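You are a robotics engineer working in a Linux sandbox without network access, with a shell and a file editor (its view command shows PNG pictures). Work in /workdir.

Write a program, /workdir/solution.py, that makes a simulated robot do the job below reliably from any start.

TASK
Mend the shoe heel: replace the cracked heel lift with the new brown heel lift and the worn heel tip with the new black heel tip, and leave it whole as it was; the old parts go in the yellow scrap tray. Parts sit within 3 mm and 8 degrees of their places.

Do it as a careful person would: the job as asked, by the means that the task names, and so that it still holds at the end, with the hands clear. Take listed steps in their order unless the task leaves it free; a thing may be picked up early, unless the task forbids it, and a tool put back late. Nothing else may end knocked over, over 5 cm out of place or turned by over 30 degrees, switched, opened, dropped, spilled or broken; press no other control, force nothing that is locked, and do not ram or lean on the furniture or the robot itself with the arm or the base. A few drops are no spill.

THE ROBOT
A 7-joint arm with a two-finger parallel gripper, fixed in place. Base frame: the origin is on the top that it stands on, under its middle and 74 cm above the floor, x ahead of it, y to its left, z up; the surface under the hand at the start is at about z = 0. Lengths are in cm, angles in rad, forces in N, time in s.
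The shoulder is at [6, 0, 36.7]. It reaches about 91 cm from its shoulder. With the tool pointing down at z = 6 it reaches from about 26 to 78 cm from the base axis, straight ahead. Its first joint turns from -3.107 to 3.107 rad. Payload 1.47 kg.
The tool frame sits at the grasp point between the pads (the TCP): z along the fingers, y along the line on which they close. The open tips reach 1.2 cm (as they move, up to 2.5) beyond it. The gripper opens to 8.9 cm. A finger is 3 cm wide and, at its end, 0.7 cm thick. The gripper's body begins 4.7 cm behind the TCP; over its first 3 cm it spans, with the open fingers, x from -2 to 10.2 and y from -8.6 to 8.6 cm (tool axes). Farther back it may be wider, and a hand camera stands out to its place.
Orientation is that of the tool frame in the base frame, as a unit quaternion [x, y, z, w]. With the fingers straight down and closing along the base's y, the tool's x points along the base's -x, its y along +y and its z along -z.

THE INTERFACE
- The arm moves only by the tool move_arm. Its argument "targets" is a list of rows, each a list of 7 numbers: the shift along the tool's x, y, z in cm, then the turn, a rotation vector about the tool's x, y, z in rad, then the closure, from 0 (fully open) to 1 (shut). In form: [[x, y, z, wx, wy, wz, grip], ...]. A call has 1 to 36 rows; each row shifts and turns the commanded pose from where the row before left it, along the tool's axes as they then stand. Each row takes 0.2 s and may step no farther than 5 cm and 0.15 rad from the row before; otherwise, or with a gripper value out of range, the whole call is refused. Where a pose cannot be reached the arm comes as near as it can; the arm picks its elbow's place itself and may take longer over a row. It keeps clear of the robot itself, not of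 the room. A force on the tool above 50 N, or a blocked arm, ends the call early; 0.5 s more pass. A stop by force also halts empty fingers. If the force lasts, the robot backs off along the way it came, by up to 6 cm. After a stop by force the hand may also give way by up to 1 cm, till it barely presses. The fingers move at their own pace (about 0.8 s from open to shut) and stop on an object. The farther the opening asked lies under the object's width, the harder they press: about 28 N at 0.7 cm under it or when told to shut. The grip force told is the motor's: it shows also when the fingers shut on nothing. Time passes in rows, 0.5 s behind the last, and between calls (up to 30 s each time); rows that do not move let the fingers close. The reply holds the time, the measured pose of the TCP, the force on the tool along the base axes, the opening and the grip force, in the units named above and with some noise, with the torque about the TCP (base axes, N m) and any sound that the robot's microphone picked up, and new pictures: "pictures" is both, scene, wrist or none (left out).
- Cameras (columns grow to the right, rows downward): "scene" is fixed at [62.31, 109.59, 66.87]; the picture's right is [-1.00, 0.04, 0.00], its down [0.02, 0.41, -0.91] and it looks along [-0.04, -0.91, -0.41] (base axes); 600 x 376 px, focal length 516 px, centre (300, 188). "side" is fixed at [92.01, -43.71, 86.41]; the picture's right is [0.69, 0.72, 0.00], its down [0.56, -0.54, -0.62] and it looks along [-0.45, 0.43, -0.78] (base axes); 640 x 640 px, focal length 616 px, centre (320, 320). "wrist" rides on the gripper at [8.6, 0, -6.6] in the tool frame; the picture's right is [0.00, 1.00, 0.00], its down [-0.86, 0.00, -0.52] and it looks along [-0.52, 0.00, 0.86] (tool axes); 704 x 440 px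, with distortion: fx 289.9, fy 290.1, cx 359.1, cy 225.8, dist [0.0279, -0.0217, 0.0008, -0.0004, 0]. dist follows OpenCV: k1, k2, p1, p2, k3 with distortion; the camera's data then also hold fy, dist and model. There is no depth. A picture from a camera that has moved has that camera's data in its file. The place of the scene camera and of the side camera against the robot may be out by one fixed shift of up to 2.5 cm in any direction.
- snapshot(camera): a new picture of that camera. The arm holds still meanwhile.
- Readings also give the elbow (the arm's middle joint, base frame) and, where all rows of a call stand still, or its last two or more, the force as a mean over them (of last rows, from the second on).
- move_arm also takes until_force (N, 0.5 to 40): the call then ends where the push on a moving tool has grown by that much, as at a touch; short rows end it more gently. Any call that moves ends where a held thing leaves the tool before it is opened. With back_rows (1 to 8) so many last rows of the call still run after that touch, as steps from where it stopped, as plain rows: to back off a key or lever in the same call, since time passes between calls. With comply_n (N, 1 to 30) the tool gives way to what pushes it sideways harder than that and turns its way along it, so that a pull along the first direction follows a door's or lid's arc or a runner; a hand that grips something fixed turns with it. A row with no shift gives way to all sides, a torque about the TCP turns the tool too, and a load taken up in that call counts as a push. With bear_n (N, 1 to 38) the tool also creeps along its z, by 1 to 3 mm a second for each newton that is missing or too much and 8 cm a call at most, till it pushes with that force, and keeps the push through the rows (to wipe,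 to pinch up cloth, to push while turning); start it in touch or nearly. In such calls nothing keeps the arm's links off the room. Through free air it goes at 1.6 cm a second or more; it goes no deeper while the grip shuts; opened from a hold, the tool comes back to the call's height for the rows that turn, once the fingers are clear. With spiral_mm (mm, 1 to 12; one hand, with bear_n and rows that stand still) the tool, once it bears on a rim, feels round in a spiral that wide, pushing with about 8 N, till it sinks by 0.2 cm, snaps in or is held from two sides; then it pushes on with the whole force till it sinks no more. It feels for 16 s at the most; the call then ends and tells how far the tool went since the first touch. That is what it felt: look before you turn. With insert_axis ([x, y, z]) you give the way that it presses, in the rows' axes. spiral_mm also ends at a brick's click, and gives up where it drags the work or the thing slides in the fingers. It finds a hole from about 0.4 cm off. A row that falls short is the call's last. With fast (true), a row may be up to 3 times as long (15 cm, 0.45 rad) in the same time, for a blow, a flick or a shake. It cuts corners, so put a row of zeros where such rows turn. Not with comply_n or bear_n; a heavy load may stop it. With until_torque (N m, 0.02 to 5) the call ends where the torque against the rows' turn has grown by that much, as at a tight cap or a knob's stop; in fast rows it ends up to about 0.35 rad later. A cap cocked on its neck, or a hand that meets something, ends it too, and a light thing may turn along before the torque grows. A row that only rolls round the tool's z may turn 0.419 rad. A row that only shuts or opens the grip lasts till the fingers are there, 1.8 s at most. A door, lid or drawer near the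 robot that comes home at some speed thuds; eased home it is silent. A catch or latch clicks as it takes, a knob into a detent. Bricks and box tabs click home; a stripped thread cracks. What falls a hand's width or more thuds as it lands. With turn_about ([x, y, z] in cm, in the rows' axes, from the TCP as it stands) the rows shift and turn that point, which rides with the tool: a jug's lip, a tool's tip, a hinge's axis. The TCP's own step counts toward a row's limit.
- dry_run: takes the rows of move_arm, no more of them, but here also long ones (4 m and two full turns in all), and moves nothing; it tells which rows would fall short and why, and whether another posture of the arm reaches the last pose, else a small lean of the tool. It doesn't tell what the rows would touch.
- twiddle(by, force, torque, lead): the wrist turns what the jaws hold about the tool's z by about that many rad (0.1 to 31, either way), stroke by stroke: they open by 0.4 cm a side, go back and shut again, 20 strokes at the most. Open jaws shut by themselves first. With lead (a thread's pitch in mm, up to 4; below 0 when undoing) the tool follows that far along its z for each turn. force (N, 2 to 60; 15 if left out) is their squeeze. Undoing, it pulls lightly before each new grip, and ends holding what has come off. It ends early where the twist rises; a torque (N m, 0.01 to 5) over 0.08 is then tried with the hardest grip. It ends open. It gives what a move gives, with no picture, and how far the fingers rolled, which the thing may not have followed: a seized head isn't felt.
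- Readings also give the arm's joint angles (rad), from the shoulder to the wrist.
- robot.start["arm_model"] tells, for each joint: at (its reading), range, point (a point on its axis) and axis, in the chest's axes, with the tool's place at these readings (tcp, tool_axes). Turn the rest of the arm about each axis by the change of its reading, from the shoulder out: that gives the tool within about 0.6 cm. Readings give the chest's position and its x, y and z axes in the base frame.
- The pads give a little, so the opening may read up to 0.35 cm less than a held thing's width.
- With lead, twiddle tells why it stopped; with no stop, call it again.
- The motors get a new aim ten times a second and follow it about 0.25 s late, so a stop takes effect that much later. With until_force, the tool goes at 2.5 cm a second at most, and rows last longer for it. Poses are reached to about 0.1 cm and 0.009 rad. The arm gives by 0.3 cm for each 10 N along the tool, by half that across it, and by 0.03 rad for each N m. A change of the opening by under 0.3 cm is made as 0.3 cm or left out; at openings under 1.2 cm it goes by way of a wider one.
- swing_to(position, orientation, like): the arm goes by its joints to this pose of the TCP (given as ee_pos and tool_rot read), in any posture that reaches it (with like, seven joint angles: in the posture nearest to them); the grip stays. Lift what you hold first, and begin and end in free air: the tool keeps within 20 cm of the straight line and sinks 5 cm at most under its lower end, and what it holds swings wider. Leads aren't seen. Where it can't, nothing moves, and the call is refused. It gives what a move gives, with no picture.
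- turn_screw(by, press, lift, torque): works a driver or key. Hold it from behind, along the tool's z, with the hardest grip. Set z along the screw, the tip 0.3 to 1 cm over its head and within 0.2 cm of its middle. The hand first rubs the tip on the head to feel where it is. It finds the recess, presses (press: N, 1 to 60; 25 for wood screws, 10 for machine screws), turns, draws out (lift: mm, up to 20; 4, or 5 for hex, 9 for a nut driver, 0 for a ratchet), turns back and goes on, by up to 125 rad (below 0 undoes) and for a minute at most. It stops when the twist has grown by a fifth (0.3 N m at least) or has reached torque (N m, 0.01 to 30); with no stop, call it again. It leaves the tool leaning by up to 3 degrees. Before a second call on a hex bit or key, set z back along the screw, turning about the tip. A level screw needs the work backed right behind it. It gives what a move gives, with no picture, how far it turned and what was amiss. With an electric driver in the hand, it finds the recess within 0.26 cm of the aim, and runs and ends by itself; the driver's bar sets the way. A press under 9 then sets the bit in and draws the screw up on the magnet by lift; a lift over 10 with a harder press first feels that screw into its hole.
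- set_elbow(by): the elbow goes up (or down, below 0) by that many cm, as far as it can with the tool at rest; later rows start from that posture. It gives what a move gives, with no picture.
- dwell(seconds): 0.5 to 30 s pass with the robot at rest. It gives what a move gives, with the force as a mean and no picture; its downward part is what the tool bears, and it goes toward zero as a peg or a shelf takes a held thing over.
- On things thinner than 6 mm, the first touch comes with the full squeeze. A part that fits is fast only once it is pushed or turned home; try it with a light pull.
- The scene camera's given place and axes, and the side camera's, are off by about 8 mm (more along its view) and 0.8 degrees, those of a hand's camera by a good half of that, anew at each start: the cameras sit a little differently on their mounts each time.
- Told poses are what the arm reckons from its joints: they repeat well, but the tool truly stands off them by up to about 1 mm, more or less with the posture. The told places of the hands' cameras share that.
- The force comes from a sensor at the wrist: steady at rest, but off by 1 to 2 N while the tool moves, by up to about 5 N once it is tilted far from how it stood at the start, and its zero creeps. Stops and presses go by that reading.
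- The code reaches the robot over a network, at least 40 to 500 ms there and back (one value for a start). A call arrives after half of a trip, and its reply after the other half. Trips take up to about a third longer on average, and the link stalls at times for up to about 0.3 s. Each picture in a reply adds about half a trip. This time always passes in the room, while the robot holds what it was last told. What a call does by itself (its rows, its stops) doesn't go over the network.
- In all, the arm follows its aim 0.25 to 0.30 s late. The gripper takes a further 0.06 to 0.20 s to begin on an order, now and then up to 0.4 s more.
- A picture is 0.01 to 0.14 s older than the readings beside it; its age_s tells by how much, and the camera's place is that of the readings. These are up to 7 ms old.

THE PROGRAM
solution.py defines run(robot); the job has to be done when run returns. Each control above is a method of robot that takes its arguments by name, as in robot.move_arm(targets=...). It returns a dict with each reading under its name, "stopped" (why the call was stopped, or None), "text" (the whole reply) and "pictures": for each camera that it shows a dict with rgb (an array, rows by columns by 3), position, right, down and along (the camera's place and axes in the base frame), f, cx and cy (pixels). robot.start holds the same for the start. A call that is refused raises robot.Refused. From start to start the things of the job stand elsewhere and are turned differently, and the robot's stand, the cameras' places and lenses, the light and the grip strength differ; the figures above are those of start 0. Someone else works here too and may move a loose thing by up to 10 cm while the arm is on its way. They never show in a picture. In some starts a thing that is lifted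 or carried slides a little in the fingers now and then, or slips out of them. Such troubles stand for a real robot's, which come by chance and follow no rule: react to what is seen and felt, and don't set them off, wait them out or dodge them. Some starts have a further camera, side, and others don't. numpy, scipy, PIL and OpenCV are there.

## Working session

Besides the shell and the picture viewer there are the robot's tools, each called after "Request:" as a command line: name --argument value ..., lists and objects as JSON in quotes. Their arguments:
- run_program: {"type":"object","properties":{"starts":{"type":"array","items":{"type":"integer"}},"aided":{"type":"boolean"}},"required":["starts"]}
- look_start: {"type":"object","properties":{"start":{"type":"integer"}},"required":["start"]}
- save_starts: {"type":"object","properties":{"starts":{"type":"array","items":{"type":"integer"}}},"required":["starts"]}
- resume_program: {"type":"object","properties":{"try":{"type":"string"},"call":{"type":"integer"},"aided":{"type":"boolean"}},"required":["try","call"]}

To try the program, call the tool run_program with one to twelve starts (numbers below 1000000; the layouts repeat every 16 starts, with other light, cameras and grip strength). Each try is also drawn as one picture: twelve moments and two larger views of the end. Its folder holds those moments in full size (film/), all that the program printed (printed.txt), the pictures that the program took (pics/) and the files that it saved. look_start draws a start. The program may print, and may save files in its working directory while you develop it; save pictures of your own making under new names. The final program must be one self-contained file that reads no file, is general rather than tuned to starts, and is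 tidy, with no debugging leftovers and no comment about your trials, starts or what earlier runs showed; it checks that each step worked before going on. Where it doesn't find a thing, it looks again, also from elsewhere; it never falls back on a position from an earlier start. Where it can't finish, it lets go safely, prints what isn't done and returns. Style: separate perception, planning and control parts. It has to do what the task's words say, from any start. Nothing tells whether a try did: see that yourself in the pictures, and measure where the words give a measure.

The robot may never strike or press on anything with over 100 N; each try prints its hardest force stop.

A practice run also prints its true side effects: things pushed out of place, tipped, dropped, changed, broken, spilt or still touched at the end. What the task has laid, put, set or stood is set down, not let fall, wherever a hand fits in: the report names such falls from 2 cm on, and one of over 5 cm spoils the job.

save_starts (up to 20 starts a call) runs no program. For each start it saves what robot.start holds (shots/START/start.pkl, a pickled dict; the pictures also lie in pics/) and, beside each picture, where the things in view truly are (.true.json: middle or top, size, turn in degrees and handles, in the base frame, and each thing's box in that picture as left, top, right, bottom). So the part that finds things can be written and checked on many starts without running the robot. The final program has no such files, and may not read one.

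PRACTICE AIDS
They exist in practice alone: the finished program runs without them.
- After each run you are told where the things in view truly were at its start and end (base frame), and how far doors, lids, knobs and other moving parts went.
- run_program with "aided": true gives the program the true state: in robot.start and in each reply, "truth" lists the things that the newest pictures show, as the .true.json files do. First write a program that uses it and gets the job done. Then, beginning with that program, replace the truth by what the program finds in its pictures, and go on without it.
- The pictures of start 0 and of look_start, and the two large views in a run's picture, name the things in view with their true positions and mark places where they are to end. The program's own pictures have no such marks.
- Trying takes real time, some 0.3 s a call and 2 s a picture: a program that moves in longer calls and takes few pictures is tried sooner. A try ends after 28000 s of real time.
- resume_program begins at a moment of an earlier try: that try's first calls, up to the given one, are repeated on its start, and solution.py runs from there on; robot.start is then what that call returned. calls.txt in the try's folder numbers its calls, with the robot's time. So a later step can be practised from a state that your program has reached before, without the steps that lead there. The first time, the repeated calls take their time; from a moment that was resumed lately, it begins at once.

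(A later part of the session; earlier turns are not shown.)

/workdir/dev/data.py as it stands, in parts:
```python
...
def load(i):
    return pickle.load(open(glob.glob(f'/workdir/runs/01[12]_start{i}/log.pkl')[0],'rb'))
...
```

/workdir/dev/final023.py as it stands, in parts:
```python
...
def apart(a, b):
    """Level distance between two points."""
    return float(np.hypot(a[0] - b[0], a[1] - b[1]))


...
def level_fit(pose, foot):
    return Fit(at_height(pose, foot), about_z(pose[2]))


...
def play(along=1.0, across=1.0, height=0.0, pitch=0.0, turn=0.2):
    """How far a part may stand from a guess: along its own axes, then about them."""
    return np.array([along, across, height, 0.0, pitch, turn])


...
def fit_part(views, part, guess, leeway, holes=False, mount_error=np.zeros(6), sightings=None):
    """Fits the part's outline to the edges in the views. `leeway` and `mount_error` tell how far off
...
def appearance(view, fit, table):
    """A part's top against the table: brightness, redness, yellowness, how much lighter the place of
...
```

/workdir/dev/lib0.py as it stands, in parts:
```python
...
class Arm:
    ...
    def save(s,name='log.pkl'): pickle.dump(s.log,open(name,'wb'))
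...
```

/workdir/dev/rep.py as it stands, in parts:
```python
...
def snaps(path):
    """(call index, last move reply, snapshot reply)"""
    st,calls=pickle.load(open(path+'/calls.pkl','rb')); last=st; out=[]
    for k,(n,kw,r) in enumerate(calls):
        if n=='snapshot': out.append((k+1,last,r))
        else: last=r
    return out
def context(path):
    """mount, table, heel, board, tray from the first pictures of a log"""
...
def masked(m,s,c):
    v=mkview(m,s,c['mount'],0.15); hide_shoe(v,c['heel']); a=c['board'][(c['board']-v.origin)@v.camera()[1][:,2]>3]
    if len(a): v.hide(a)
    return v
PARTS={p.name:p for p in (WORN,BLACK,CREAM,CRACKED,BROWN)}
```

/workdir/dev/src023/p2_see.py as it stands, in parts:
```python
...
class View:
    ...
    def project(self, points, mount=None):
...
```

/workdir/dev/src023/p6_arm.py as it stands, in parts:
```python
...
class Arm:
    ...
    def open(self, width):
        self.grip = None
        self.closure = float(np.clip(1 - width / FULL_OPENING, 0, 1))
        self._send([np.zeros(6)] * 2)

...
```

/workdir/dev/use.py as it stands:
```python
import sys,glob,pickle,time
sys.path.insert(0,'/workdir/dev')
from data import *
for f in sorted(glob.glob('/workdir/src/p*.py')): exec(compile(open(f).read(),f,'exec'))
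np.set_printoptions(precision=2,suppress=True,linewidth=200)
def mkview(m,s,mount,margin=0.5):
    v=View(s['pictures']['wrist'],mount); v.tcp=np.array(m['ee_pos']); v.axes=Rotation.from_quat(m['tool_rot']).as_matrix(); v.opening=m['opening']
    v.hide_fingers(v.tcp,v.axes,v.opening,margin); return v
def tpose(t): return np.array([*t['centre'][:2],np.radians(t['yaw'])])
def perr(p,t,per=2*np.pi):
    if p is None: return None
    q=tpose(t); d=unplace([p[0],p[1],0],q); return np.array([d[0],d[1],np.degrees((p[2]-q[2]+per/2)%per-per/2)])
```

Request:
run_program --starts '[400,401,402,403,404,405,406,407,408,409,410,411]' --aided true

```text
start 400: the program ran to its end; ended at 653 s after 270 calls; force stops 0; side effects: none; picture: runs/026_start400/film.png
truly, at the start (base frame, cm): beige heel lift middle [57.2, -4.9, 10.1], turned 135.0 degrees; brown heel lift middle [57.0, 5.2, 0.5], turned -22.0 degrees; cream heel lift middle [57.2, -4.9, 11.9], turned 135.0 degrees; black heel tip middle [40.9, 20.0, 0.5], turned -127.0 degrees; cracked heel lift middle [57.2, -4.9, 11.0], turned 135.0 degrees; worn heel tip middle [57.2, -4.9, 12.8], turned 135.0 degrees; heel scrap top [41.5, -3.0, 0.4], turned 135.0 degrees
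truly, at the end (base frame, cm): beige heel lift middle [57.3, -4.9, 10.1], turned 137.0 degrees; brown heel lift middle [57.2, -4.8, 11.0], turned 134.0 degrees; cream heel lift middle [57.3, -4.9, 11.9], turned 134.0 degrees; black heel tip middle [57.2, -4.9, 12.8], turned 135.0 degrees; cracked heel lift middle [39.2, -5.9, 0.9], turned 104.0 degrees; worn heel tip middle [44.5, -0.7, 0.9], turned 11.0 degrees; heel scrap top [41.4, -3.0, 0.4], turned 135.0 degrees; yellow scrap tray middle [41.4, -3.0, 1.3], turned 135.0 degrees; leaflet middle [31.4, -36.1, 13.3], turned 122.0 degrees
DROP t78 worn from [55. -5. 19.] -> ([57.3, -23.8, 0.5], 0) 
The worn heel tip slipped out of the fingers.
DROP t276 cracked from [45. -3. 21.] -> ([43.4, -4.2, 1.6], 16) tray
The cracked heel lift slipped out of the fingers.
DROP t324 cracked from [41. -3. 22.] -> ([39.3, -6.4, 0.9], 0) tray
The cracked heel lift slipped out of the fingers.
The heel is mended.
calls 261 time 653.1

start 401: the program ran to its end; ended at 524 s after 217 calls; force stops 0; side effects: none; picture: runs/026_start401/film.png
truly, at the start (base frame, cm): beige heel lift middle [64.3, -12.0, 10.1], turned 135.0 degrees; brown heel lift middle [54.4, -4.0, 0.5], turned -142.0 degrees; cream heel lift middle [64.3, -12.0, 11.9], turned 135.0 degrees; black heel tip middle [44.0, -3.2, 0.5], turned 158.0 degrees; cracked heel lift middle [64.3, -12.0, 11.0], turned 135.0 degrees; worn heel tip middle [64.3, -12.0, 12.8], turned 135.0 degrees; heel scrap top [51.5, -24.6, 0.4], turned 108.0 degrees; leaflet middle [29.8, -36.9, 13.3], turned 138.0 degrees; yellow scrap tray middle [51.5, -24.6, 1.3], turned 108.0 degrees
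truly, at the end (base frame, cm): beige heel lift middle [64.3, -11.9, 10.1], turned 134.0 degrees; brown heel lift middle [64.3, -12.0, 11.0], turned 134.0 degrees; cream heel lift middle [64.3, -11.9, 11.9], turned 134.0 degrees; black heel tip middle [44.4, -0.5, 0.5], turned 122.0 degrees; cracked heel lift middle [48.4, -25.3, 0.9], turned 33.0 degrees; worn heel tip middle [55.2, -23.1, 0.9], turned -47.0 degrees; heel scrap top [51.5, -24.6, 0.4], turned 108.0 degrees; yellow scrap tray middle [51.5, -24.6, 1.3], turned 108.0 degrees; leaflet middle [29.8, -36.9, 13.3], turned 138.0 degrees
DROP t78 worn from [ 51. -25.  22.] -> ([53.4, -21.8, 0.9], 0) tray
The worn heel tip slipped out of the fingers.
DROP t395 black from [45. -3. 15.] -> ([44.4, -0.5, 0.5], 180) 
The black heel tip slipped out of the fingers.
Stopped: the hand does not fit in where the black heel tip lies. Not done: fit the black heel tip and press it home; check the heel and the tray.
calls 211 time 523.6

start 402: the program ran to its end; ended at 663 s after 265 calls; force stops 0; side effects: none; picture: runs/026_start402/film.png
truly, at the start (base frame, cm): beige heel lift middle [67.8, -1.3, 10.1], turned 135.0 degrees; brown heel lift middle [64.7, -15.0, 0.5], turned -101.0 degrees; cream heel lift middle [67.8, -1.3, 11.9], turned 135.0 degrees; black heel tip middle [56.0, 20.8, 0.5], turned -16.0 degrees; cracked heel lift middle [67.8, -1.3, 11.0], turned 135.0 degrees; worn heel tip middle [67.8, -1.4, 12.8], turned 135.0 degrees; heel scrap top [58.7, 1.7, 0.4], turned 134.0 degrees; yellow scrap tray middle [58.7, 1.7, 1.3], turned 134.0 degrees; leaflet middle [53.3, -33.4, 13.3], turned 137.0 degrees
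truly, at the end (base frame, cm): beige heel lift middle [67.8, -1.4, 10.1], turned 135.0 degrees; brown heel lift middle [67.8, -1.4, 11.0], turned 136.0 degrees; cream heel lift middle [67.8, -1.3, 11.9], turned 135.0 degrees; black heel tip middle [67.8, -1.4, 12.8], turned 135.0 degrees; cracked heel lift middle [61.8, 3.8, 0.9], turned -46.0 degrees; worn heel tip middle [56.2, -1.0, 0.9], turned -179.0 degrees; heel scrap top [58.7, 1.7, 0.4], turned 134.0 degrees; yellow scrap tray middle [58.7, 1.7, 1.3], turned 134.0 degrees; leaflet middle [53.3, -33.4, 13.3], turned 137.0 degrees
DROP t94 worn from [57.  1. 21.] -> ([56.5, -1.4, 0.9], 0) tray
The worn heel tip slipped out of the fingers.
DROP t136 worn from [57. -0. 20.] -> ([56.1, -2.1, 0.9], 0) tray
The worn heel tip slipped out of the fingers.
DROP t176 worn from [56. -1. 20.] -> ([55.2, 1.0, 0.9], 0) tray
The worn heel tip slipped out of the fingers.
The heel is mended.
calls 256 time 662.4

start 403: the program ran to its end; ended at 570 s after 267 calls; force stops 0; side effects: none; picture: runs/026_start403/film.png
truly, at the start (base frame, cm): beige heel lift middle [64.3, -4.9, 10.1], turned 135.0 degrees; brown heel lift middle [58.3, -11.6, 0.5], turned 93.0 degrees; cream heel lift middle [64.3, -4.9, 11.9], turned 135.0 degrees; black heel tip middle [57.7, 12.2, 0.5], turned 74.0 degrees; cracked heel lift middle [64.3, -4.9, 11.0], turned 135.0 degrees; worn heel tip middle [64.3, -4.9, 12.8], turned 135.0 degrees; heel scrap top [48.7, -0.2, 0.4], turned 126.0 degrees; yellow scrap tray middle [48.7, -0.2, 1.3], turned 126.0 degrees; leaflet middle [46.5, -38.5, 13.3], turned 144.0 degrees
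truly, at the end (base frame, cm): beige heel lift middle [64.3, -4.9, 10.1], turned 135.0 degrees; brown heel lift middle [64.3, -4.9, 11.0], turned 135.0 degrees; cream heel lift middle [64.4, -4.9, 11.9], turned 135.0 degrees; black heel tip middle [64.3, -4.9, 12.8], turned 135.0 degrees; cracked heel lift middle [46.0, -2.4, 0.9], turned 111.0 degrees; worn heel tip middle [51.9, 1.8, 0.9], turned -9.0 degrees; heel scrap top [48.7, -0.2, 0.4], turned 126.0 degrees; yellow scrap tray middle [48.7, -0.2, 1.3], turned 126.0 degrees; leaflet middle [46.5, -38.5, 13.3], turned 144.0 degrees
DROP t70 worn from [50. -0. 22.] -> ([51.7, -2.7, 0.9], 0) tray
The worn heel tip slipped out of the fingers.
DROP t106 worn from [51. -1. 20.] -> ([50.6, -1.2, 0.9], 0) tray
The worn heel tip slipped out of the fingers.
DROP t232 cracked from [47. -1. 21.] -> ([46.0, -2.9, 0.9], 180) tray
The cracked heel lift slipped out of the fingers.
The heel is mended.
calls 258 time 569.8

start 404: the program ran to its end; ended at 452 s after 224 calls; force stops 0; side effects: none; picture: runs/026_start404/film.png
truly, at the start (base frame, cm): beige heel lift middle [67.8, -1.3, 10.1], turned 135.0 degrees; brown heel lift middle [61.6, 13.3, 0.5], turned 98.0 degrees; cream heel lift middle [67.8, -1.3, 11.9], turned 135.0 degrees; black heel tip middle [52.3, 23.2, 0.5], turned 94.0 degrees; cracked heel lift middle [67.8, -1.3, 11.0], turned 135.0 degrees; worn heel tip middle [67.8, -1.4, 12.8], turned 135.0 degrees; heel scrap top [51.0, 1.0, 0.4], turned 119.0 degrees; leaflet middle [42.4, -24.5, 13.3], turned 127.0 degrees; yellow scrap tray middle [51.0, 1.0, 1.3], turned 119.0 degrees
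truly, at the end (base frame, cm): beige heel lift middle [67.9, -1.3, 10.1], turned 135.0 degrees; brown heel lift middle [67.9, -1.4, 11.0], turned 135.0 degrees; cream heel lift middle [67.9, -1.3, 11.9], turned 135.0 degrees; black heel tip middle [51.7, 29.7, 0.5], turned -92.0 degrees; cracked heel lift middle [48.3, -1.1, 0.9], turned -119.0 degrees; worn heel tip middle [54.6, 2.6, 0.9], turned -15.0 degrees; heel scrap top [51.0, 1.0, 0.4], turned 119.0 degrees; leaflet middle [42.4, -24.5, 13.3], turned 127.0 degrees; yellow scrap tray middle [51.0, 1.0, 1.3], turned 119.0 degrees
DROP t144 cracked from [68. -2. 16.] -> ([67.8, -1.4, 11.0], 0) 
The cracked heel lift slipped out of the fingers.
DROP t334 black from [57. 15. 19.] -> ([51.7, 29.7, 0.5], 180) 
The black heel tip slipped out of the fingers.
Stopped: the black heel tip is not to be found. Not done: fit the black heel tip and press it home; check the heel and the tray.
calls 218 time 451.9

start 405: the program ran to its end; ended at 624 s after 265 calls; force stops 0; side effects: none; picture: runs/026_start405/film.png
truly, at the start (base frame, cm): beige heel lift middle [64.3, -4.9, 10.1], turned 135.0 degrees; brown heel lift middle [59.8, 10.3, 0.5], turned -12.0 degrees; cream heel lift middle [64.3, -4.9, 11.9], turned 135.0 degrees; black heel tip middle [68.6, 1.9, 0.5], turned 6.0 degrees; cracked heel lift middle [64.3, -4.9, 11.0], turned 135.0 degrees; worn heel tip middle [64.3, -4.9, 12.8], turned 135.0 degrees; heel scrap top [50.6, -2.4, 0.4], turned 139.0 degrees; leaflet middle [38.9, -32.2, 13.3], turned 118.0 degrees
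truly, at the end (base frame, cm): beige heel lift middle [64.3, -5.0, 10.1], turned 135.0 degrees; brown heel lift middle [64.3, -4.9, 11.0], turned 135.0 degrees; cream heel lift middle [64.4, -4.9, 11.9], turned 135.0 degrees; black heel tip middle [64.3, -4.9, 12.8], turned 135.0 degrees; cracked heel lift middle [48.3, -5.3, 0.9], turned 34.0 degrees; worn heel tip middle [53.3, 0.0, 0.9], turned -160.0 degrees; heel scrap top [50.6, -2.4, 0.4], turned 139.0 degrees; yellow scrap tray middle [50.6, -2.4, 1.3], turned 139.0 degrees; leaflet middle [38.9, -32.2, 13.3], turned 118.0 degrees
DROP t79 worn from [50. -2. 22.] -> ([51.5, -4.3, 0.9], 0) tray
The worn heel tip slipped out of the fingers.
DROP t113 worn from [51. -4. 19.] -> ([51.8, -4.9, 0.9], 0) tray
The worn heel tip slipped out of the fingers.
DROP t171 worn from [52. -1. 20.] -> ([50.6, 0.8, 0.9], 0) tray
The worn heel tip slipped out of the fingers.
The heel is mended.
calls 256 time 623.8

start 406: the program ran to its end; ended at 1536 s after 610 calls; force stops 0; side effects: none; picture: runs/026_start406/film.png
truly, at the start (base frame, cm): beige heel lift middle [57.2, -12.0, 10.1], turned 135.0 degrees; brown heel lift middle [61.0, -3.0, 0.5], turned 153.0 degrees; cream heel lift middle [57.2, -12.0, 11.9], turned 135.0 degrees; black heel tip middle [51.1, 7.1, 0.5], turned -13.0 degrees; cracked heel lift middle [57.2, -12.0, 11.0], turned 135.0 degrees; worn heel tip middle [57.2, -12.0, 12.8], turned 135.0 degrees; heel scrap top [39.7, -6.0, 0.4], turned 150.0 degrees; yellow scrap tray middle [39.7, -6.0, 1.3], turned 150.0 degrees; leaflet middle [30.4, -41.4, 13.3], turned 119.0 degrees
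truly, at the end (base frame, cm): beige heel lift middle [57.2, -12.0, 10.1], turned 135.0 degrees; brown heel lift middle [61.0, -3.0, 0.5], turned 153.0 degrees; cream heel lift middle [43.7, -28.0, 0.5], turned 144.0 degrees; black heel tip middle [51.6, 7.6, 0.5], turned -22.0 degrees; cracked heel lift middle [39.1, -4.8, 1.6], turned -46.0 degrees; worn heel tip middle [42.4, -7.3, 0.9], turned -89.0 degrees; heel scrap top [44.9, -3.8, 0.4], turned 136.0 degrees; yellow scrap tray middle [44.9, -3.8, 1.3], turned 136.0 degrees; leaflet middle [30.4, -41.4, 13.3], turned 119.0 degrees
DROP t156 cracked from [39. -6. 22.] -> ([43.7, -2.2, 0.9], 180) tray
The cracked heel lift slipped out of the fingers.
DROP t195 cracked from [43. -3. 19.] -> ([42.6, -6.9, 1.7], 20) tray
The cracked heel lift slipped out of the fingers.
DROP t336 cracked from [42. -7. 19.] -> ([34.2, -8.3, 1.5], 164) tray
The cracked heel lift slipped out of the fingers.
Stopped: the cracked heel lift could not be brought to its place. Not done: put the cracked heel lift in the tray; fit the brown heel lift; put the cream heel lift back; fit the black heel tip and press it home; check the heel and the tray.
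calls 601 time 1536.0

start 407: the program ran to its end; ended at 601 s after 264 calls; force stops 0; side effects: none; picture: runs/026_start407/film.png
truly, at the start (base frame, cm): beige heel lift middle [46.6, -36.7, 10.1], turned 135.0 degrees; brown heel lift middle [56.8, -35.3, 0.5], turned -81.0 degrees; cream heel lift middle [46.6, -36.7, 11.9], turned 135.0 degrees; black heel tip middle [30.3, -20.4, 0.5], turned 107.0 degrees; cracked heel lift middle [46.6, -36.7, 11.0], turned 135.0 degrees; worn heel tip middle [46.6, -36.7, 12.8], turned 135.0 degrees; heel scrap top [35.1, -36.1, 0.4], turned 152.0 degrees; yellow scrap tray middle [35.1, -36.1, 1.3], turned 152.0 degrees
truly, at the end (base frame, cm): beige heel lift middle [46.6, -36.7, 10.1], turned 137.0 degrees; brown heel lift middle [46.6, -36.7, 11.0], turned 136.0 degrees; cream heel lift middle [46.6, -36.8, 11.9], turned 135.0 degrees; black heel tip middle [46.6, -36.7, 12.8], turned 135.0 degrees; cracked heel lift middle [33.9, -39.5, 0.9], turned 47.0 degrees; worn heel tip middle [37.9, -32.9, 0.9], turned 17.0 degrees; heel scrap top [35.1, -36.2, 0.4], turned 152.0 degrees; yellow scrap tray middle [35.1, -36.2, 1.3], turned 152.0 degrees; leaflet middle [24.8, -64.7, 13.3], turned 120.0 degrees
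DROP t159 cracked from [ 35. -36.  22.] -> ([35.4, -39.5, 0.9], 0) tray
The cracked heel lift slipped out of the fingers.
DROP t196 cracked from [ 35. -37.  22.] -> ([31.1, -38.7, 0.9], 0) tray
The cracked heel lift slipped out of the fingers.
The heel is mended.
calls 258 time 600.8

start 408: the program ran to its end; ended at 405 s after 210 calls; force stops 0; side effects: none; picture: runs/026_start408/film.png
truly, at the start (base frame, cm): beige heel lift middle [42.0, -43.9, 10.1], turned 90.0 degrees; brown heel lift middle [48.7, -40.6, 0.5], turned -62.0 degrees; cream heel lift middle [42.0, -43.9, 11.9], turned 90.0 degrees; black heel tip middle [50.2, -29.1, 0.5], turned -48.0 degrees; cracked heel lift middle [42.0, -43.9, 11.0], turned 90.0 degrees; worn heel tip middle [42.0, -43.9, 12.8], turned 90.0 degrees; heel scrap top [29.1, -29.4, 0.4], turned 92.0 degrees; leaflet middle [0.5, -39.2, 13.3], turned 74.0 degrees; yellow scrap tray middle [29.1, -29.4, 1.3], turned 92.0 degrees
truly, at the end (base frame, cm): beige heel lift middle [42.1, -43.9, 10.1], turned 90.0 degrees; brown heel lift middle [42.0, -43.9, 11.0], turned 92.0 degrees; cream heel lift middle [42.0, -43.9, 11.9], turned 90.0 degrees; black heel tip middle [42.0, -43.9, 12.8], turned 90.0 degrees; cracked heel lift middle [25.7, -29.7, 0.9], turned -12.0 degrees; worn heel tip middle [33.0, -29.3, 0.9], turned -27.0 degrees; heel scrap top [29.1, -29.4, 0.4], turned 92.0 degrees; yellow scrap tray middle [29.1, -29.4, 1.3], turned 92.0 degrees; leaflet middle [0.5, -39.2, 13.3], turned 74.0 degrees
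The heel is mended.
calls 210 time 404.7

start 409: the program ran to its end; ended at 490 s after 237 calls; force stops 0; side effects: none; picture: runs/026_start409/film.png
truly, at the start (base frame, cm): beige heel lift middle [57.2, -12.0, 10.1], turned 135.0 degrees; brown heel lift middle [57.1, -1.1, 0.5], turned 165.0 degrees; cream heel lift middle [57.2, -12.0, 11.9], turned 135.0 degrees; black heel tip middle [45.3, 10.8, 0.5], turned -1.0 degrees; cracked heel lift middle [57.2, -12.0, 11.0], turned 135.0 degrees; worn heel tip middle [57.2, -12.0, 12.8], turned 135.0 degrees; heel scrap top [41.2, -8.6, 0.4], turned 147.0 degrees; yellow scrap tray middle [41.2, -8.6, 1.3], turned 147.0 degrees
truly, at the end (base frame, cm): beige heel lift middle [57.3, -12.0, 10.1], turned 135.0 degrees; brown heel lift middle [57.3, -12.0, 11.0], turned 134.0 degrees; cream heel lift middle [57.3, -12.0, 11.9], turned 134.0 degrees; black heel tip middle [25.5, 12.4, 2.3], turned 5.0 degrees; cracked heel lift middle [39.5, -11.4, 0.9], turned 42.0 degrees; worn heel tip middle [43.3, -5.3, 0.9], turned 12.0 degrees; heel scrap top [41.2, -8.6, 0.4], turned 147.0 degrees; leaflet middle [35.6, -38.2, 13.3], turned 141.0 degrees; yellow scrap tray middle [41.2, -8.6, 1.3], turned 147.0 degrees
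DROP t370 black from [ 58. -12.  19.] -> ([25.5, 12.4, 2.3], 90) 
The black heel tip slipped out of the fingers.
Stopped: the black heel tip is not to be found. Not done: fit the black heel tip and press it home; check the heel and the tray.
calls 234 time 489.9

start 410: the program ran to its end; ended at 484 s after 212 calls; force stops 0; side effects: none; picture: runs/026_start410/film.png
truly, at the start (base frame, cm): beige heel lift middle [53.7, -8.4, 10.1], turned 135.0 degrees; brown heel lift middle [53.4, 2.6, 0.5], turned 29.0 degrees; cream heel lift middle [53.7, -8.4, 11.9], turned 135.0 degrees; black heel tip middle [40.7, 13.0, 0.5], turned 1.0 degrees; cracked heel lift middle [53.7, -8.4, 11.0], turned 135.0 degrees; worn heel tip middle [53.7, -8.4, 12.8], turned 135.0 degrees; heel scrap top [37.1, -5.7, 0.4], turned 109.0 degrees; yellow scrap tray middle [37.1, -5.7, 1.3], turned 109.0 degrees
truly, at the end (base frame, cm): beige heel lift middle [53.7, -8.5, 10.1], turned 135.0 degrees; brown heel lift middle [53.7, -8.4, 11.0], turned 135.0 degrees; cream heel lift middle [53.7, -8.4, 11.9], turned 135.0 degrees; black heel tip middle [39.8, 9.9, 0.5], turned -26.0 degrees; cracked heel lift middle [34.3, -6.8, 0.9], turned 19.0 degrees; worn heel tip middle [41.0, -4.3, 0.9], turned 20.0 degrees; heel scrap top [37.1, -5.7, 0.4], turned 109.0 degrees; leaflet middle [29.8, -36.4, 13.3], turned 150.0 degrees; yellow scrap tray middle [37.1, -5.7, 1.3], turned 109.0 degrees
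DROP t354 black from [40. 13. 15.] -> ([39.8, 9.9, 0.5], 180) 
The black heel tip slipped out of the fingers.
Stopped: the black heel tip is not to be found. Not done: fit the black heel tip and press it home; check the heel and the tray.
calls 209 time 483.6

start 411: the program ran to its end; ended at 612 s after 280 calls; force stops 0; side effects: none; picture: runs/026_start411/film.png
truly, at the start (base frame, cm): beige heel lift middle [67.8, -1.3, 10.1], turned 135.0 degrees; brown heel lift middle [66.5, 11.7, 0.5], turned 52.0 degrees; cream heel lift middle [67.8, -1.3, 11.9], turned 135.0 degrees; black heel tip middle [44.5, 17.0, 0.5], turned 27.0 degrees; cracked heel lift middle [67.8, -1.3, 11.0], turned 135.0 degrees; worn heel tip middle [67.8, -1.4, 12.8], turned 135.0 degrees; heel scrap top [47.6, 3.1, 0.4], turned 135.0 degrees; yellow scrap tray middle [47.6, 3.1, 1.3], turned 135.0 degrees
truly, at the end (base frame, cm): beige heel lift middle [67.8, -1.4, 10.1], turned 135.0 degrees; brown heel lift middle [67.9, -1.3, 11.0], turned 135.0 degrees; cream heel lift middle [67.8, -1.4, 11.9], turned 135.0 degrees; black heel tip middle [67.8, -1.4, 12.8], turned 135.0 degrees; cracked heel lift middle [45.3, 0.4, 0.9], turned 30.0 degrees; worn heel tip middle [50.5, 5.5, 0.9], turned -15.0 degrees; heel scrap top [47.6, 3.1, 0.4], turned 135.0 degrees; yellow scrap tray middle [47.6, 3.1, 1.3], turned 135.0 degrees; leaflet middle [55.1, -32.4, 13.3], turned 141.0 degrees
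DROP t73 worn from [47.  3. 22.] -> ([49.9, 2.6, 0.9], 0) tray
The worn heel tip slipped out of the fingers.
DROP t194 cracked from [46.  2. 20.] -> ([42.6, 1.3, 0.9], 0) tray
The cracked heel lift slipped out of the fingers.
DROP t258 cracked from [46.  1. 19.] -> ([47.0, -2.6, 0.9], 180) tray
The cracked heel lift slipped out of the fingers.
The heel is mended.
calls 271 time 611.6
```

```bash
cd /workdir/dev; cat > drops.py <<'E'
from rep import *
from PIL import Image, ImageDraw
def after_drops(run):
    st,calls=pickle.load(open(f'/workdir/runs/{run}/calls.pkl','rb'))
    return [k+1 for k,(n,kw,r) in enumerate(calls) if 'left the tool' in (r.get('stopped') or '')]
def crop(m,s,name,size=150):
    v=mkview(m,s,np.zeros(6)); t=next((t for t in s['truth'] if t['name']==name),None)
    if t is None: return None
    u=v.project(np.array(t['centre'],float)); d=np.linalg.norm(np.array(t['centre'])-v.origin); h=7*290/d
    im=Image.fromarray(v.rgb).crop((int(u[0]-h),int(u[1]-h),int(u[0]+h),int(u[1]+h))).resize((size,size),Image.LANCZOS)
    ImageDraw.Draw(im).text((2,2),f"{t['tilt']} z{t['centre'][2]}",fill=(255,0,255)); return im
if __name__=='__main__':
    cases=[('026_start401',-1,'black heel tip'),('026_start404',-1,'black heel tip'),('026_start410',-1,'black heel tip'),('026_start403',-1,'cracked heel lift'),('026_start406',1,'cracked heel lift'),('026_start406',2,'cracked heel lift')]
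    sheet=Image.new('RGB',(6*200,4*200))
    for i,(run,j,name) in enumerate(cases):
        k0=after_drops(run)[j]; ims=[c for c in (crop(m,s,name,200) for k,m,s in [x for x in snaps('/workdir/runs/'+run) if x[0]>k0][:6]) if c][:4]
        for r,im in enumerate(ims): sheet.paste(im,(i*200,r*200))
    sheet.save('/workdir/view/drops.png')
E
python drops.py; grep -n -A28 "raised Dropped" ../runs/026_start406/notes.txt | tail -42 | cut -c1-170
```

```text
82-[115 t269]   pinch  cracked Fit([42.81 -6.81  0.4 ] 87.8 s0.75 v1.00) Hand([42.31 -6.79  2.84] 358 0)
83-[119 t282]    find_near -> Fit([42.55 -7.17  0.4 ] 88.2 s0.38 v1.00) cracked exp Fit([42.81 -6.81  0.4 ] 87.8 s0.75 v1.00) truth [42.7, -6.9, 1.7] 88.0 21
84-[119 t282]   pinch -> False
85-[119 t282]   locate  cracked
86-[123 t291]    find_parts -> {worn:Fit([ 37.84 -10.09   0.4 ] -76.4 s1.00 v1.00)}
87-[125 t300]    find_parts -> {black:Fit([51.22  6.75  0.  ] -13.3 s1.00 v1.00), cracked:Fit([42.8  -6.83  0.4 ] 88.3 s0.69 v1.00), worn:Fit([ 37.97 -10.19   0.4 ] -76.5
88-[127 t308]    find_parts -> {worn:Fit([ 37.82 -10.11   0.4 ] -76.5 s1.00 v1.00)}
89-[127 t308]   locate -> Fit([42.8  -6.83  0.4 ] 88.3 s0.69 v1.00)
90-[127 t308]   plan_grasp -> (Hand([42.3  -6.81  2.84] 358 0), False)
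91-[127 t308]   pinch  cracked Fit([42.8  -6.83  0.4 ] 88.3 s0.69 v1.00) Hand([42.3  -6.81  2.84] 358 0)
92-[131 t321]    find_near -> Fit([42.63 -7.16  0.4 ] 88.2 s0.42 v1.00) cracked exp Fit([42.8  -6.83  0.4 ] 88.3 s0.69 v1.00) truth [42.7, -6.9, 1.7] 88.0 21
--
98:[138 t336]   look_in_tray raised Dropped()
99:[138 t336]  scrap raised Dropped()
100-[139 t340]  pick_up  cracked False
101-[139 t340]   locate  cracked
102-[142 t346]    find_parts -> {cracked:Fit([34.06 -8.6   0.4 ] -35.7 s0.57 v1.00), worn:Fit([ 37.82 -10.1    0.4 ] -76.6 s0.77 v1.00)}
103-[142 t346]   locate -> Fit([34.06 -8.6   0.4 ] -35.7 s0.57 v1.00)
104-[142 t346]   plan_grasp -> (None, False)
105-[142 t346]   drag  cracked Fit([34.06 -8.6   0.4 ] -35.7 s0.57 v1.00)
106-[142 t346]    plan_drag -> (Hand([34.23 -9.54  4.02] 100 -12), [1.04 3.86 0.  ])
107-[146 t359]    lower -> True tcp [34.16, -9.41, 4.73] F [-0.2, 0.2, 0.8]
108-[149 t364]   locate  cracked
109-[152 t368]    find_parts -> {cracked:Fit([34.61 -8.24  0.4 ] -31.8 s0.61 v1.00), worn:Fit([38.06 -9.73  0.4 ] -76.7 s0.75 v1.00)}
110-[152 t368]   locate -> Fit([34.61 -8.24  0.4 ] -31.8 s0.61 v1.00)
111-[152 t368]   plan_grasp -> (None, False)
112-[152 t368]   drag  cracked Fit([34.61 -8.24  0.4 ] -31.8 s0.61 v1.00)
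113-[152 t368]    plan_drag -> (Hand([34.93 -8.24  4.16] 0 25), [1.04 3.86 0.  ])
114-[156 t382]    unwind -> None
115-[157 t385]   locate  cracked
116-[160 t393]    find_parts -> {cracked:Fit([34.71 -8.01  0.4 ] -28.6 s0.68 v1.00), worn:Fit([38.14 -9.79  0.4 ] -76.0 s0.71 v1.00)}
117-[160 t393]   locate -> Fit([34.71 -8.01  0.4 ] -28.6 s0.68 v1.00)
118-[160 t393]   plan_grasp -> (None, False)
119-[160 t393]   drag  cracked Fit([34.71 -8.01  0.4 ] -28.6 s0.68 v1.00)
120-[160 t393]    plan_drag -> (Hand([35.01 -8.12  4.16] 340 25), [1.04 3.86 0.  ])
121-[164 t404]    unwind -> None
122-[165 t407]   locate  cracked
123-[168 t414]    find_parts -> {cracked:Fit([34.82 -7.99  0.4 ] -26.3 s0.69 v1.00), worn:Fit([38.17 -9.76  0.4 ] -74.5 s0.62 v1.00)}
124-[168 t414]   locate -> Fit([34.82 -7.99  0.4 ] -26.3 s0.69 v1.00)
125-[168 t414]   plan_grasp -> (None, False)
126-[168 t414]   drag  cracked Fit([34.82 -7.99  0.4 ] -26.3 s0.69 v1.00)
127-[168 t414]    plan_drag -> (Hand([33.9  -9.71  4.02] 60 -12), [1.04 3.86 0.  ])
```

View /workdir/view/drops.png

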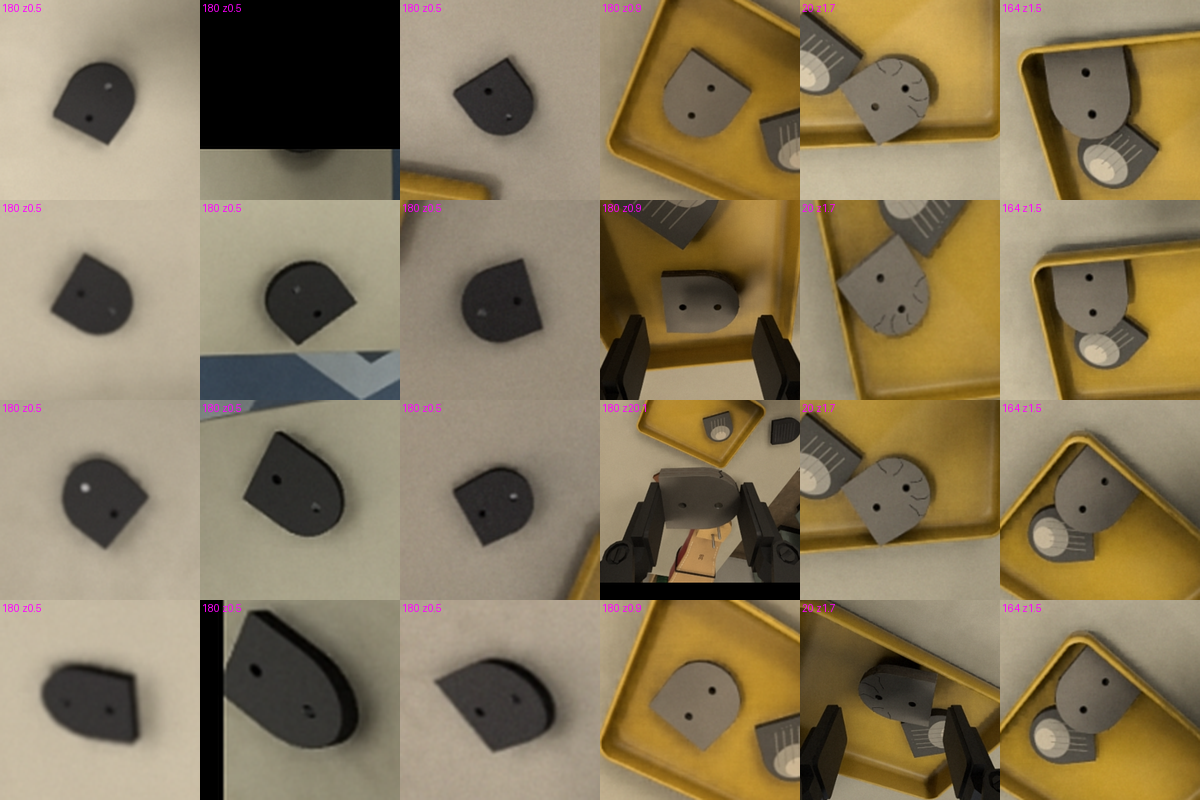

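```bash
cd /workdir/dev; cp final023.py ../solution.py; cat > t24.py <<'E'
from rep import *
from multiprocessing import Pool
def work(path):
    try: c=context(path)
    except Exception as e: return []
    out=[]
    for k,m,s in snaps(path)[9:]:
        v=None
        for t in s.get('truth',[]):
            p=PARTS.get(t['name'])
            if not p or t['centre'][2]>1.0 or t['tilt'] not in (0,180): continue
            if v is None: v=masked(m,s,c)
            d=np.linalg.norm(np.array(t['centre'])-v.origin)
            if d>42 or (m['gripper_force']>5 and apart(m['ee_pos'],t['centre'])<9): continue
            f=level_fit(tpose(t),round(t['centre'][2]-0.5,1))
            try: f=fit_part([v],p,f,play(),False)
            except Exception: continue
            a=appearance(v,f,c['table'])
            if a is None or f.support<0.5: continue
            out.append((t['name'].split()[0],t['tilt'],t['centre'][2]>0.7,m['ee_pos'][2]<12,a))
    return out
if __name__=='__main__':
    R=sum(Pool(8).map(work,sorted(glob.glob('/workdir/runs/02[026]_start*'))),[])
    pickle.dump(R,open('looks.pkl','wb'))
    for key in sorted({r[:4] for r in R}):
        A=np.array([r[4] for r in R if r[:4]==key]); P=np.percentile(A,[0,5,50,95,100],axis=0)
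        print(key[0],'tilt',key[1],'tray' if key[2] else 'table','close' if key[3] else 'high',len(A),'light',P[:,0],'yel',P[[0,4],2],'wear',P[[0,4],3],'holes',P[:,4])
E
nproc; time python t24.py
```

```text
2
black tilt 0 table high 302 light [-2.19 -1.7  -1.22 -0.92 -0.79] yel [-0.13 -0.05] wear [-0.12  0.19] holes [0.02 0.03 0.06 0.12 0.19]
black tilt 0 table close 56 light [-2.13 -1.88 -1.26 -1.02 -0.96] yel [-0.12 -0.07] wear [-0.82  0.54] holes [0.04 0.06 0.11 0.16 0.18]
black tilt 180 table high 22 light [-1.43 -1.4  -1.14 -0.98 -0.86] yel [-0.12 -0.1 ] wear [-0.11  0.1 ] holes [0.28 0.3  0.55 0.72 0.76]
brown tilt 0 table high 155 light [-1.66 -1.15 -0.79 -0.57 -0.43] yel [-0.06  0.4 ] wear [-0.2   0.41] holes [0.09 0.43 0.8  1.39 1.6 ]
brown tilt 0 table close 56 light [-1.5  -1.47 -1.   -0.68 -0.63] yel [0.1  0.39] wear [-0.76  0.85] holes [0.76 0.85 1.23 1.81 2.  ]
cracked tilt 0 tray high 283 light [-0.79 -0.55 -0.34 -0.24 -0.12] yel [-0.04 -0.01] wear [-0.23  0.17] holes [0.33 0.47 0.78 1.22 1.73]
cracked tilt 0 tray close 12 light [-0.93 -0.91 -0.34 -0.25 -0.24] yel [-0.04 -0.  ] wear [-0.62  0.06] holes [0.62 0.65 1.13 1.52 1.58]
cracked tilt 180 tray high 15 light [-0.61 -0.48 -0.36 -0.25 -0.21] yel [-0.02 -0.02] wear [-0.06  0.07] holes [0.49 0.58 0.79 1.17 1.2 ]
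cracked tilt 180 tray close 1 light [-0.62 -0.62 -0.62 -0.62 -0.62] yel [-0.02 -0.02] wear [0.14 0.14] holes [1.23 1.23 1.23 1.23 1.23]
cream tilt 0 table high 153 light [-0.28  0.11  0.21  0.3   0.38] yel [-0.06  0.11] wear [-0.31  0.05] holes [0.26 0.45 1.04 1.7  1.97]
cream tilt 0 table close 26 light [-0.8  -0.54 -0.26  0.17  0.28] yel [0.05 0.14] wear [-0.73  0.53] holes [1.19 1.22 1.72 1.99 2.04]
worn tilt 0 table high 2 light [-0.66 -0.64 -0.5  -0.35 -0.33] yel [-0.03 -0.02] wear [0.7  0.78] holes [0.06 0.06 0.06 0.07 0.07]
worn tilt 0 table close 1 light [-0.96 -0.96 -0.96 -0.96 -0.96] yel [-0.05 -0.05] wear [0.81 0.81] holes [0.09 0.09 0.09 0.09 0.09]
worn tilt 0 tray high 436 light [-1.07 -0.8  -0.42 -0.25 -0.05] yel [-0.04  0.02] wear [0.49 0.99] holes [0.01 0.02 0.05 0.08 0.14]
worn tilt 0 tray close 43 light [-1.18 -0.78 -0.44 -0.31 -0.12] yel [-0.03  0.01] wear [0.12 1.18] holes [0.03 0.03 0.05 0.11 0.12]/workdir/src/p3_fit.py:96: RuntimeWarning: invalid value encountered in divide
  along = ahead / np.linalg.norm(ahead, axis=1, keepdims=True)
/workdir/src/p3_fit.py:98: RuntimeWarning: invalid value encountered in divide
  self.across = outside / np.linalg.norm(outside, axis=1, keepdims=True)
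/workdir/src/p3_fit.py:96: RuntimeWarning: invalid value encountered in divide
  along = ahead / np.linalg.norm(ahead, axis=1, keepdims=True)
/workdir/src/p3_fit.py:98: RuntimeWarning: invalid value encountered in divide
  self.across = outside / np.linalg.norm(outside, axis=1, keepdims=True)
/workdir/src/p3_fit.py:96: RuntimeWarning: invalid value encountered in divide
  along = ahead / np.linalg.norm(ahead, axis=1, keepdims=True)
/workdir/src/p3_fit.py:98: RuntimeWarning: invalid value encountered in divide
  self.across = outside / np.linalg.norm(outside, axis=1, keepdims=True)
/workdir/src/p3_fit.py:96: RuntimeWarning: invalid value encountered in divide
  along = ahead / np.linalg.norm(ahead, axis=1, keepdims=True)
/workdir/src/p3_fit.py:98: RuntimeWarning: invalid value encountered in divide
  self.across = outside / np.linalg.norm(outside, axis=1, keepdims=True)
/workdir/src/p3_fit.py:96: RuntimeWarning: invalid value encountered in divide
  along = ahead / np.linalg.norm(ahead, axis=1, keepdims=True)
/workdir/src/p3_fit.py:96: RuntimeWarning: invalid value encountered in divide
  along = ahead / np.linalg.norm(ahead, axis=1, keepdims=True)
/workdir/src/p3_fit.py:98: RuntimeWarning: invalid value encountered in divide
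  self.across = outside / np.linalg.norm(outside, axis=1, keepdims=True)
/workdir/src/p3_fit.py:117: RuntimeWarning: invalid value encountered in cast
  columns = np.clip(np.round(2 * (shifts - self.offsets[0])).astype(int), 0, len(self.offsets) - 1)
/workdir/src/p3_fit.py:96: RuntimeWarning: invalid value encountered in divide
  along = ahead / np.linalg.norm(ahead, axis=1, keepdims=True)
/workdir/src/p3_fit.py:98: RuntimeWarning: invalid value encountered in divide
  self.across = outside / np.linalg.norm(outside, axis=1, keepdims=True)
/workdir/src/p3_fit.py:117: RuntimeWarning: invalid value encountered in cast
  columns = np.clip(np.round(2 * (shifts - self.offsets[0])).astype(int), 0, len(self.offsets) - 1)
/workdir/src/p3_fit.py:117: RuntimeWarning: invalid value encountered in cast
  columns = np.clip(np.round(2 * (shifts - self.offsets[0])).astype(int), 0, len(self.offsets) - 1)

real	0m58.489s
user	1m49.151s
sys	0m5.331s
```

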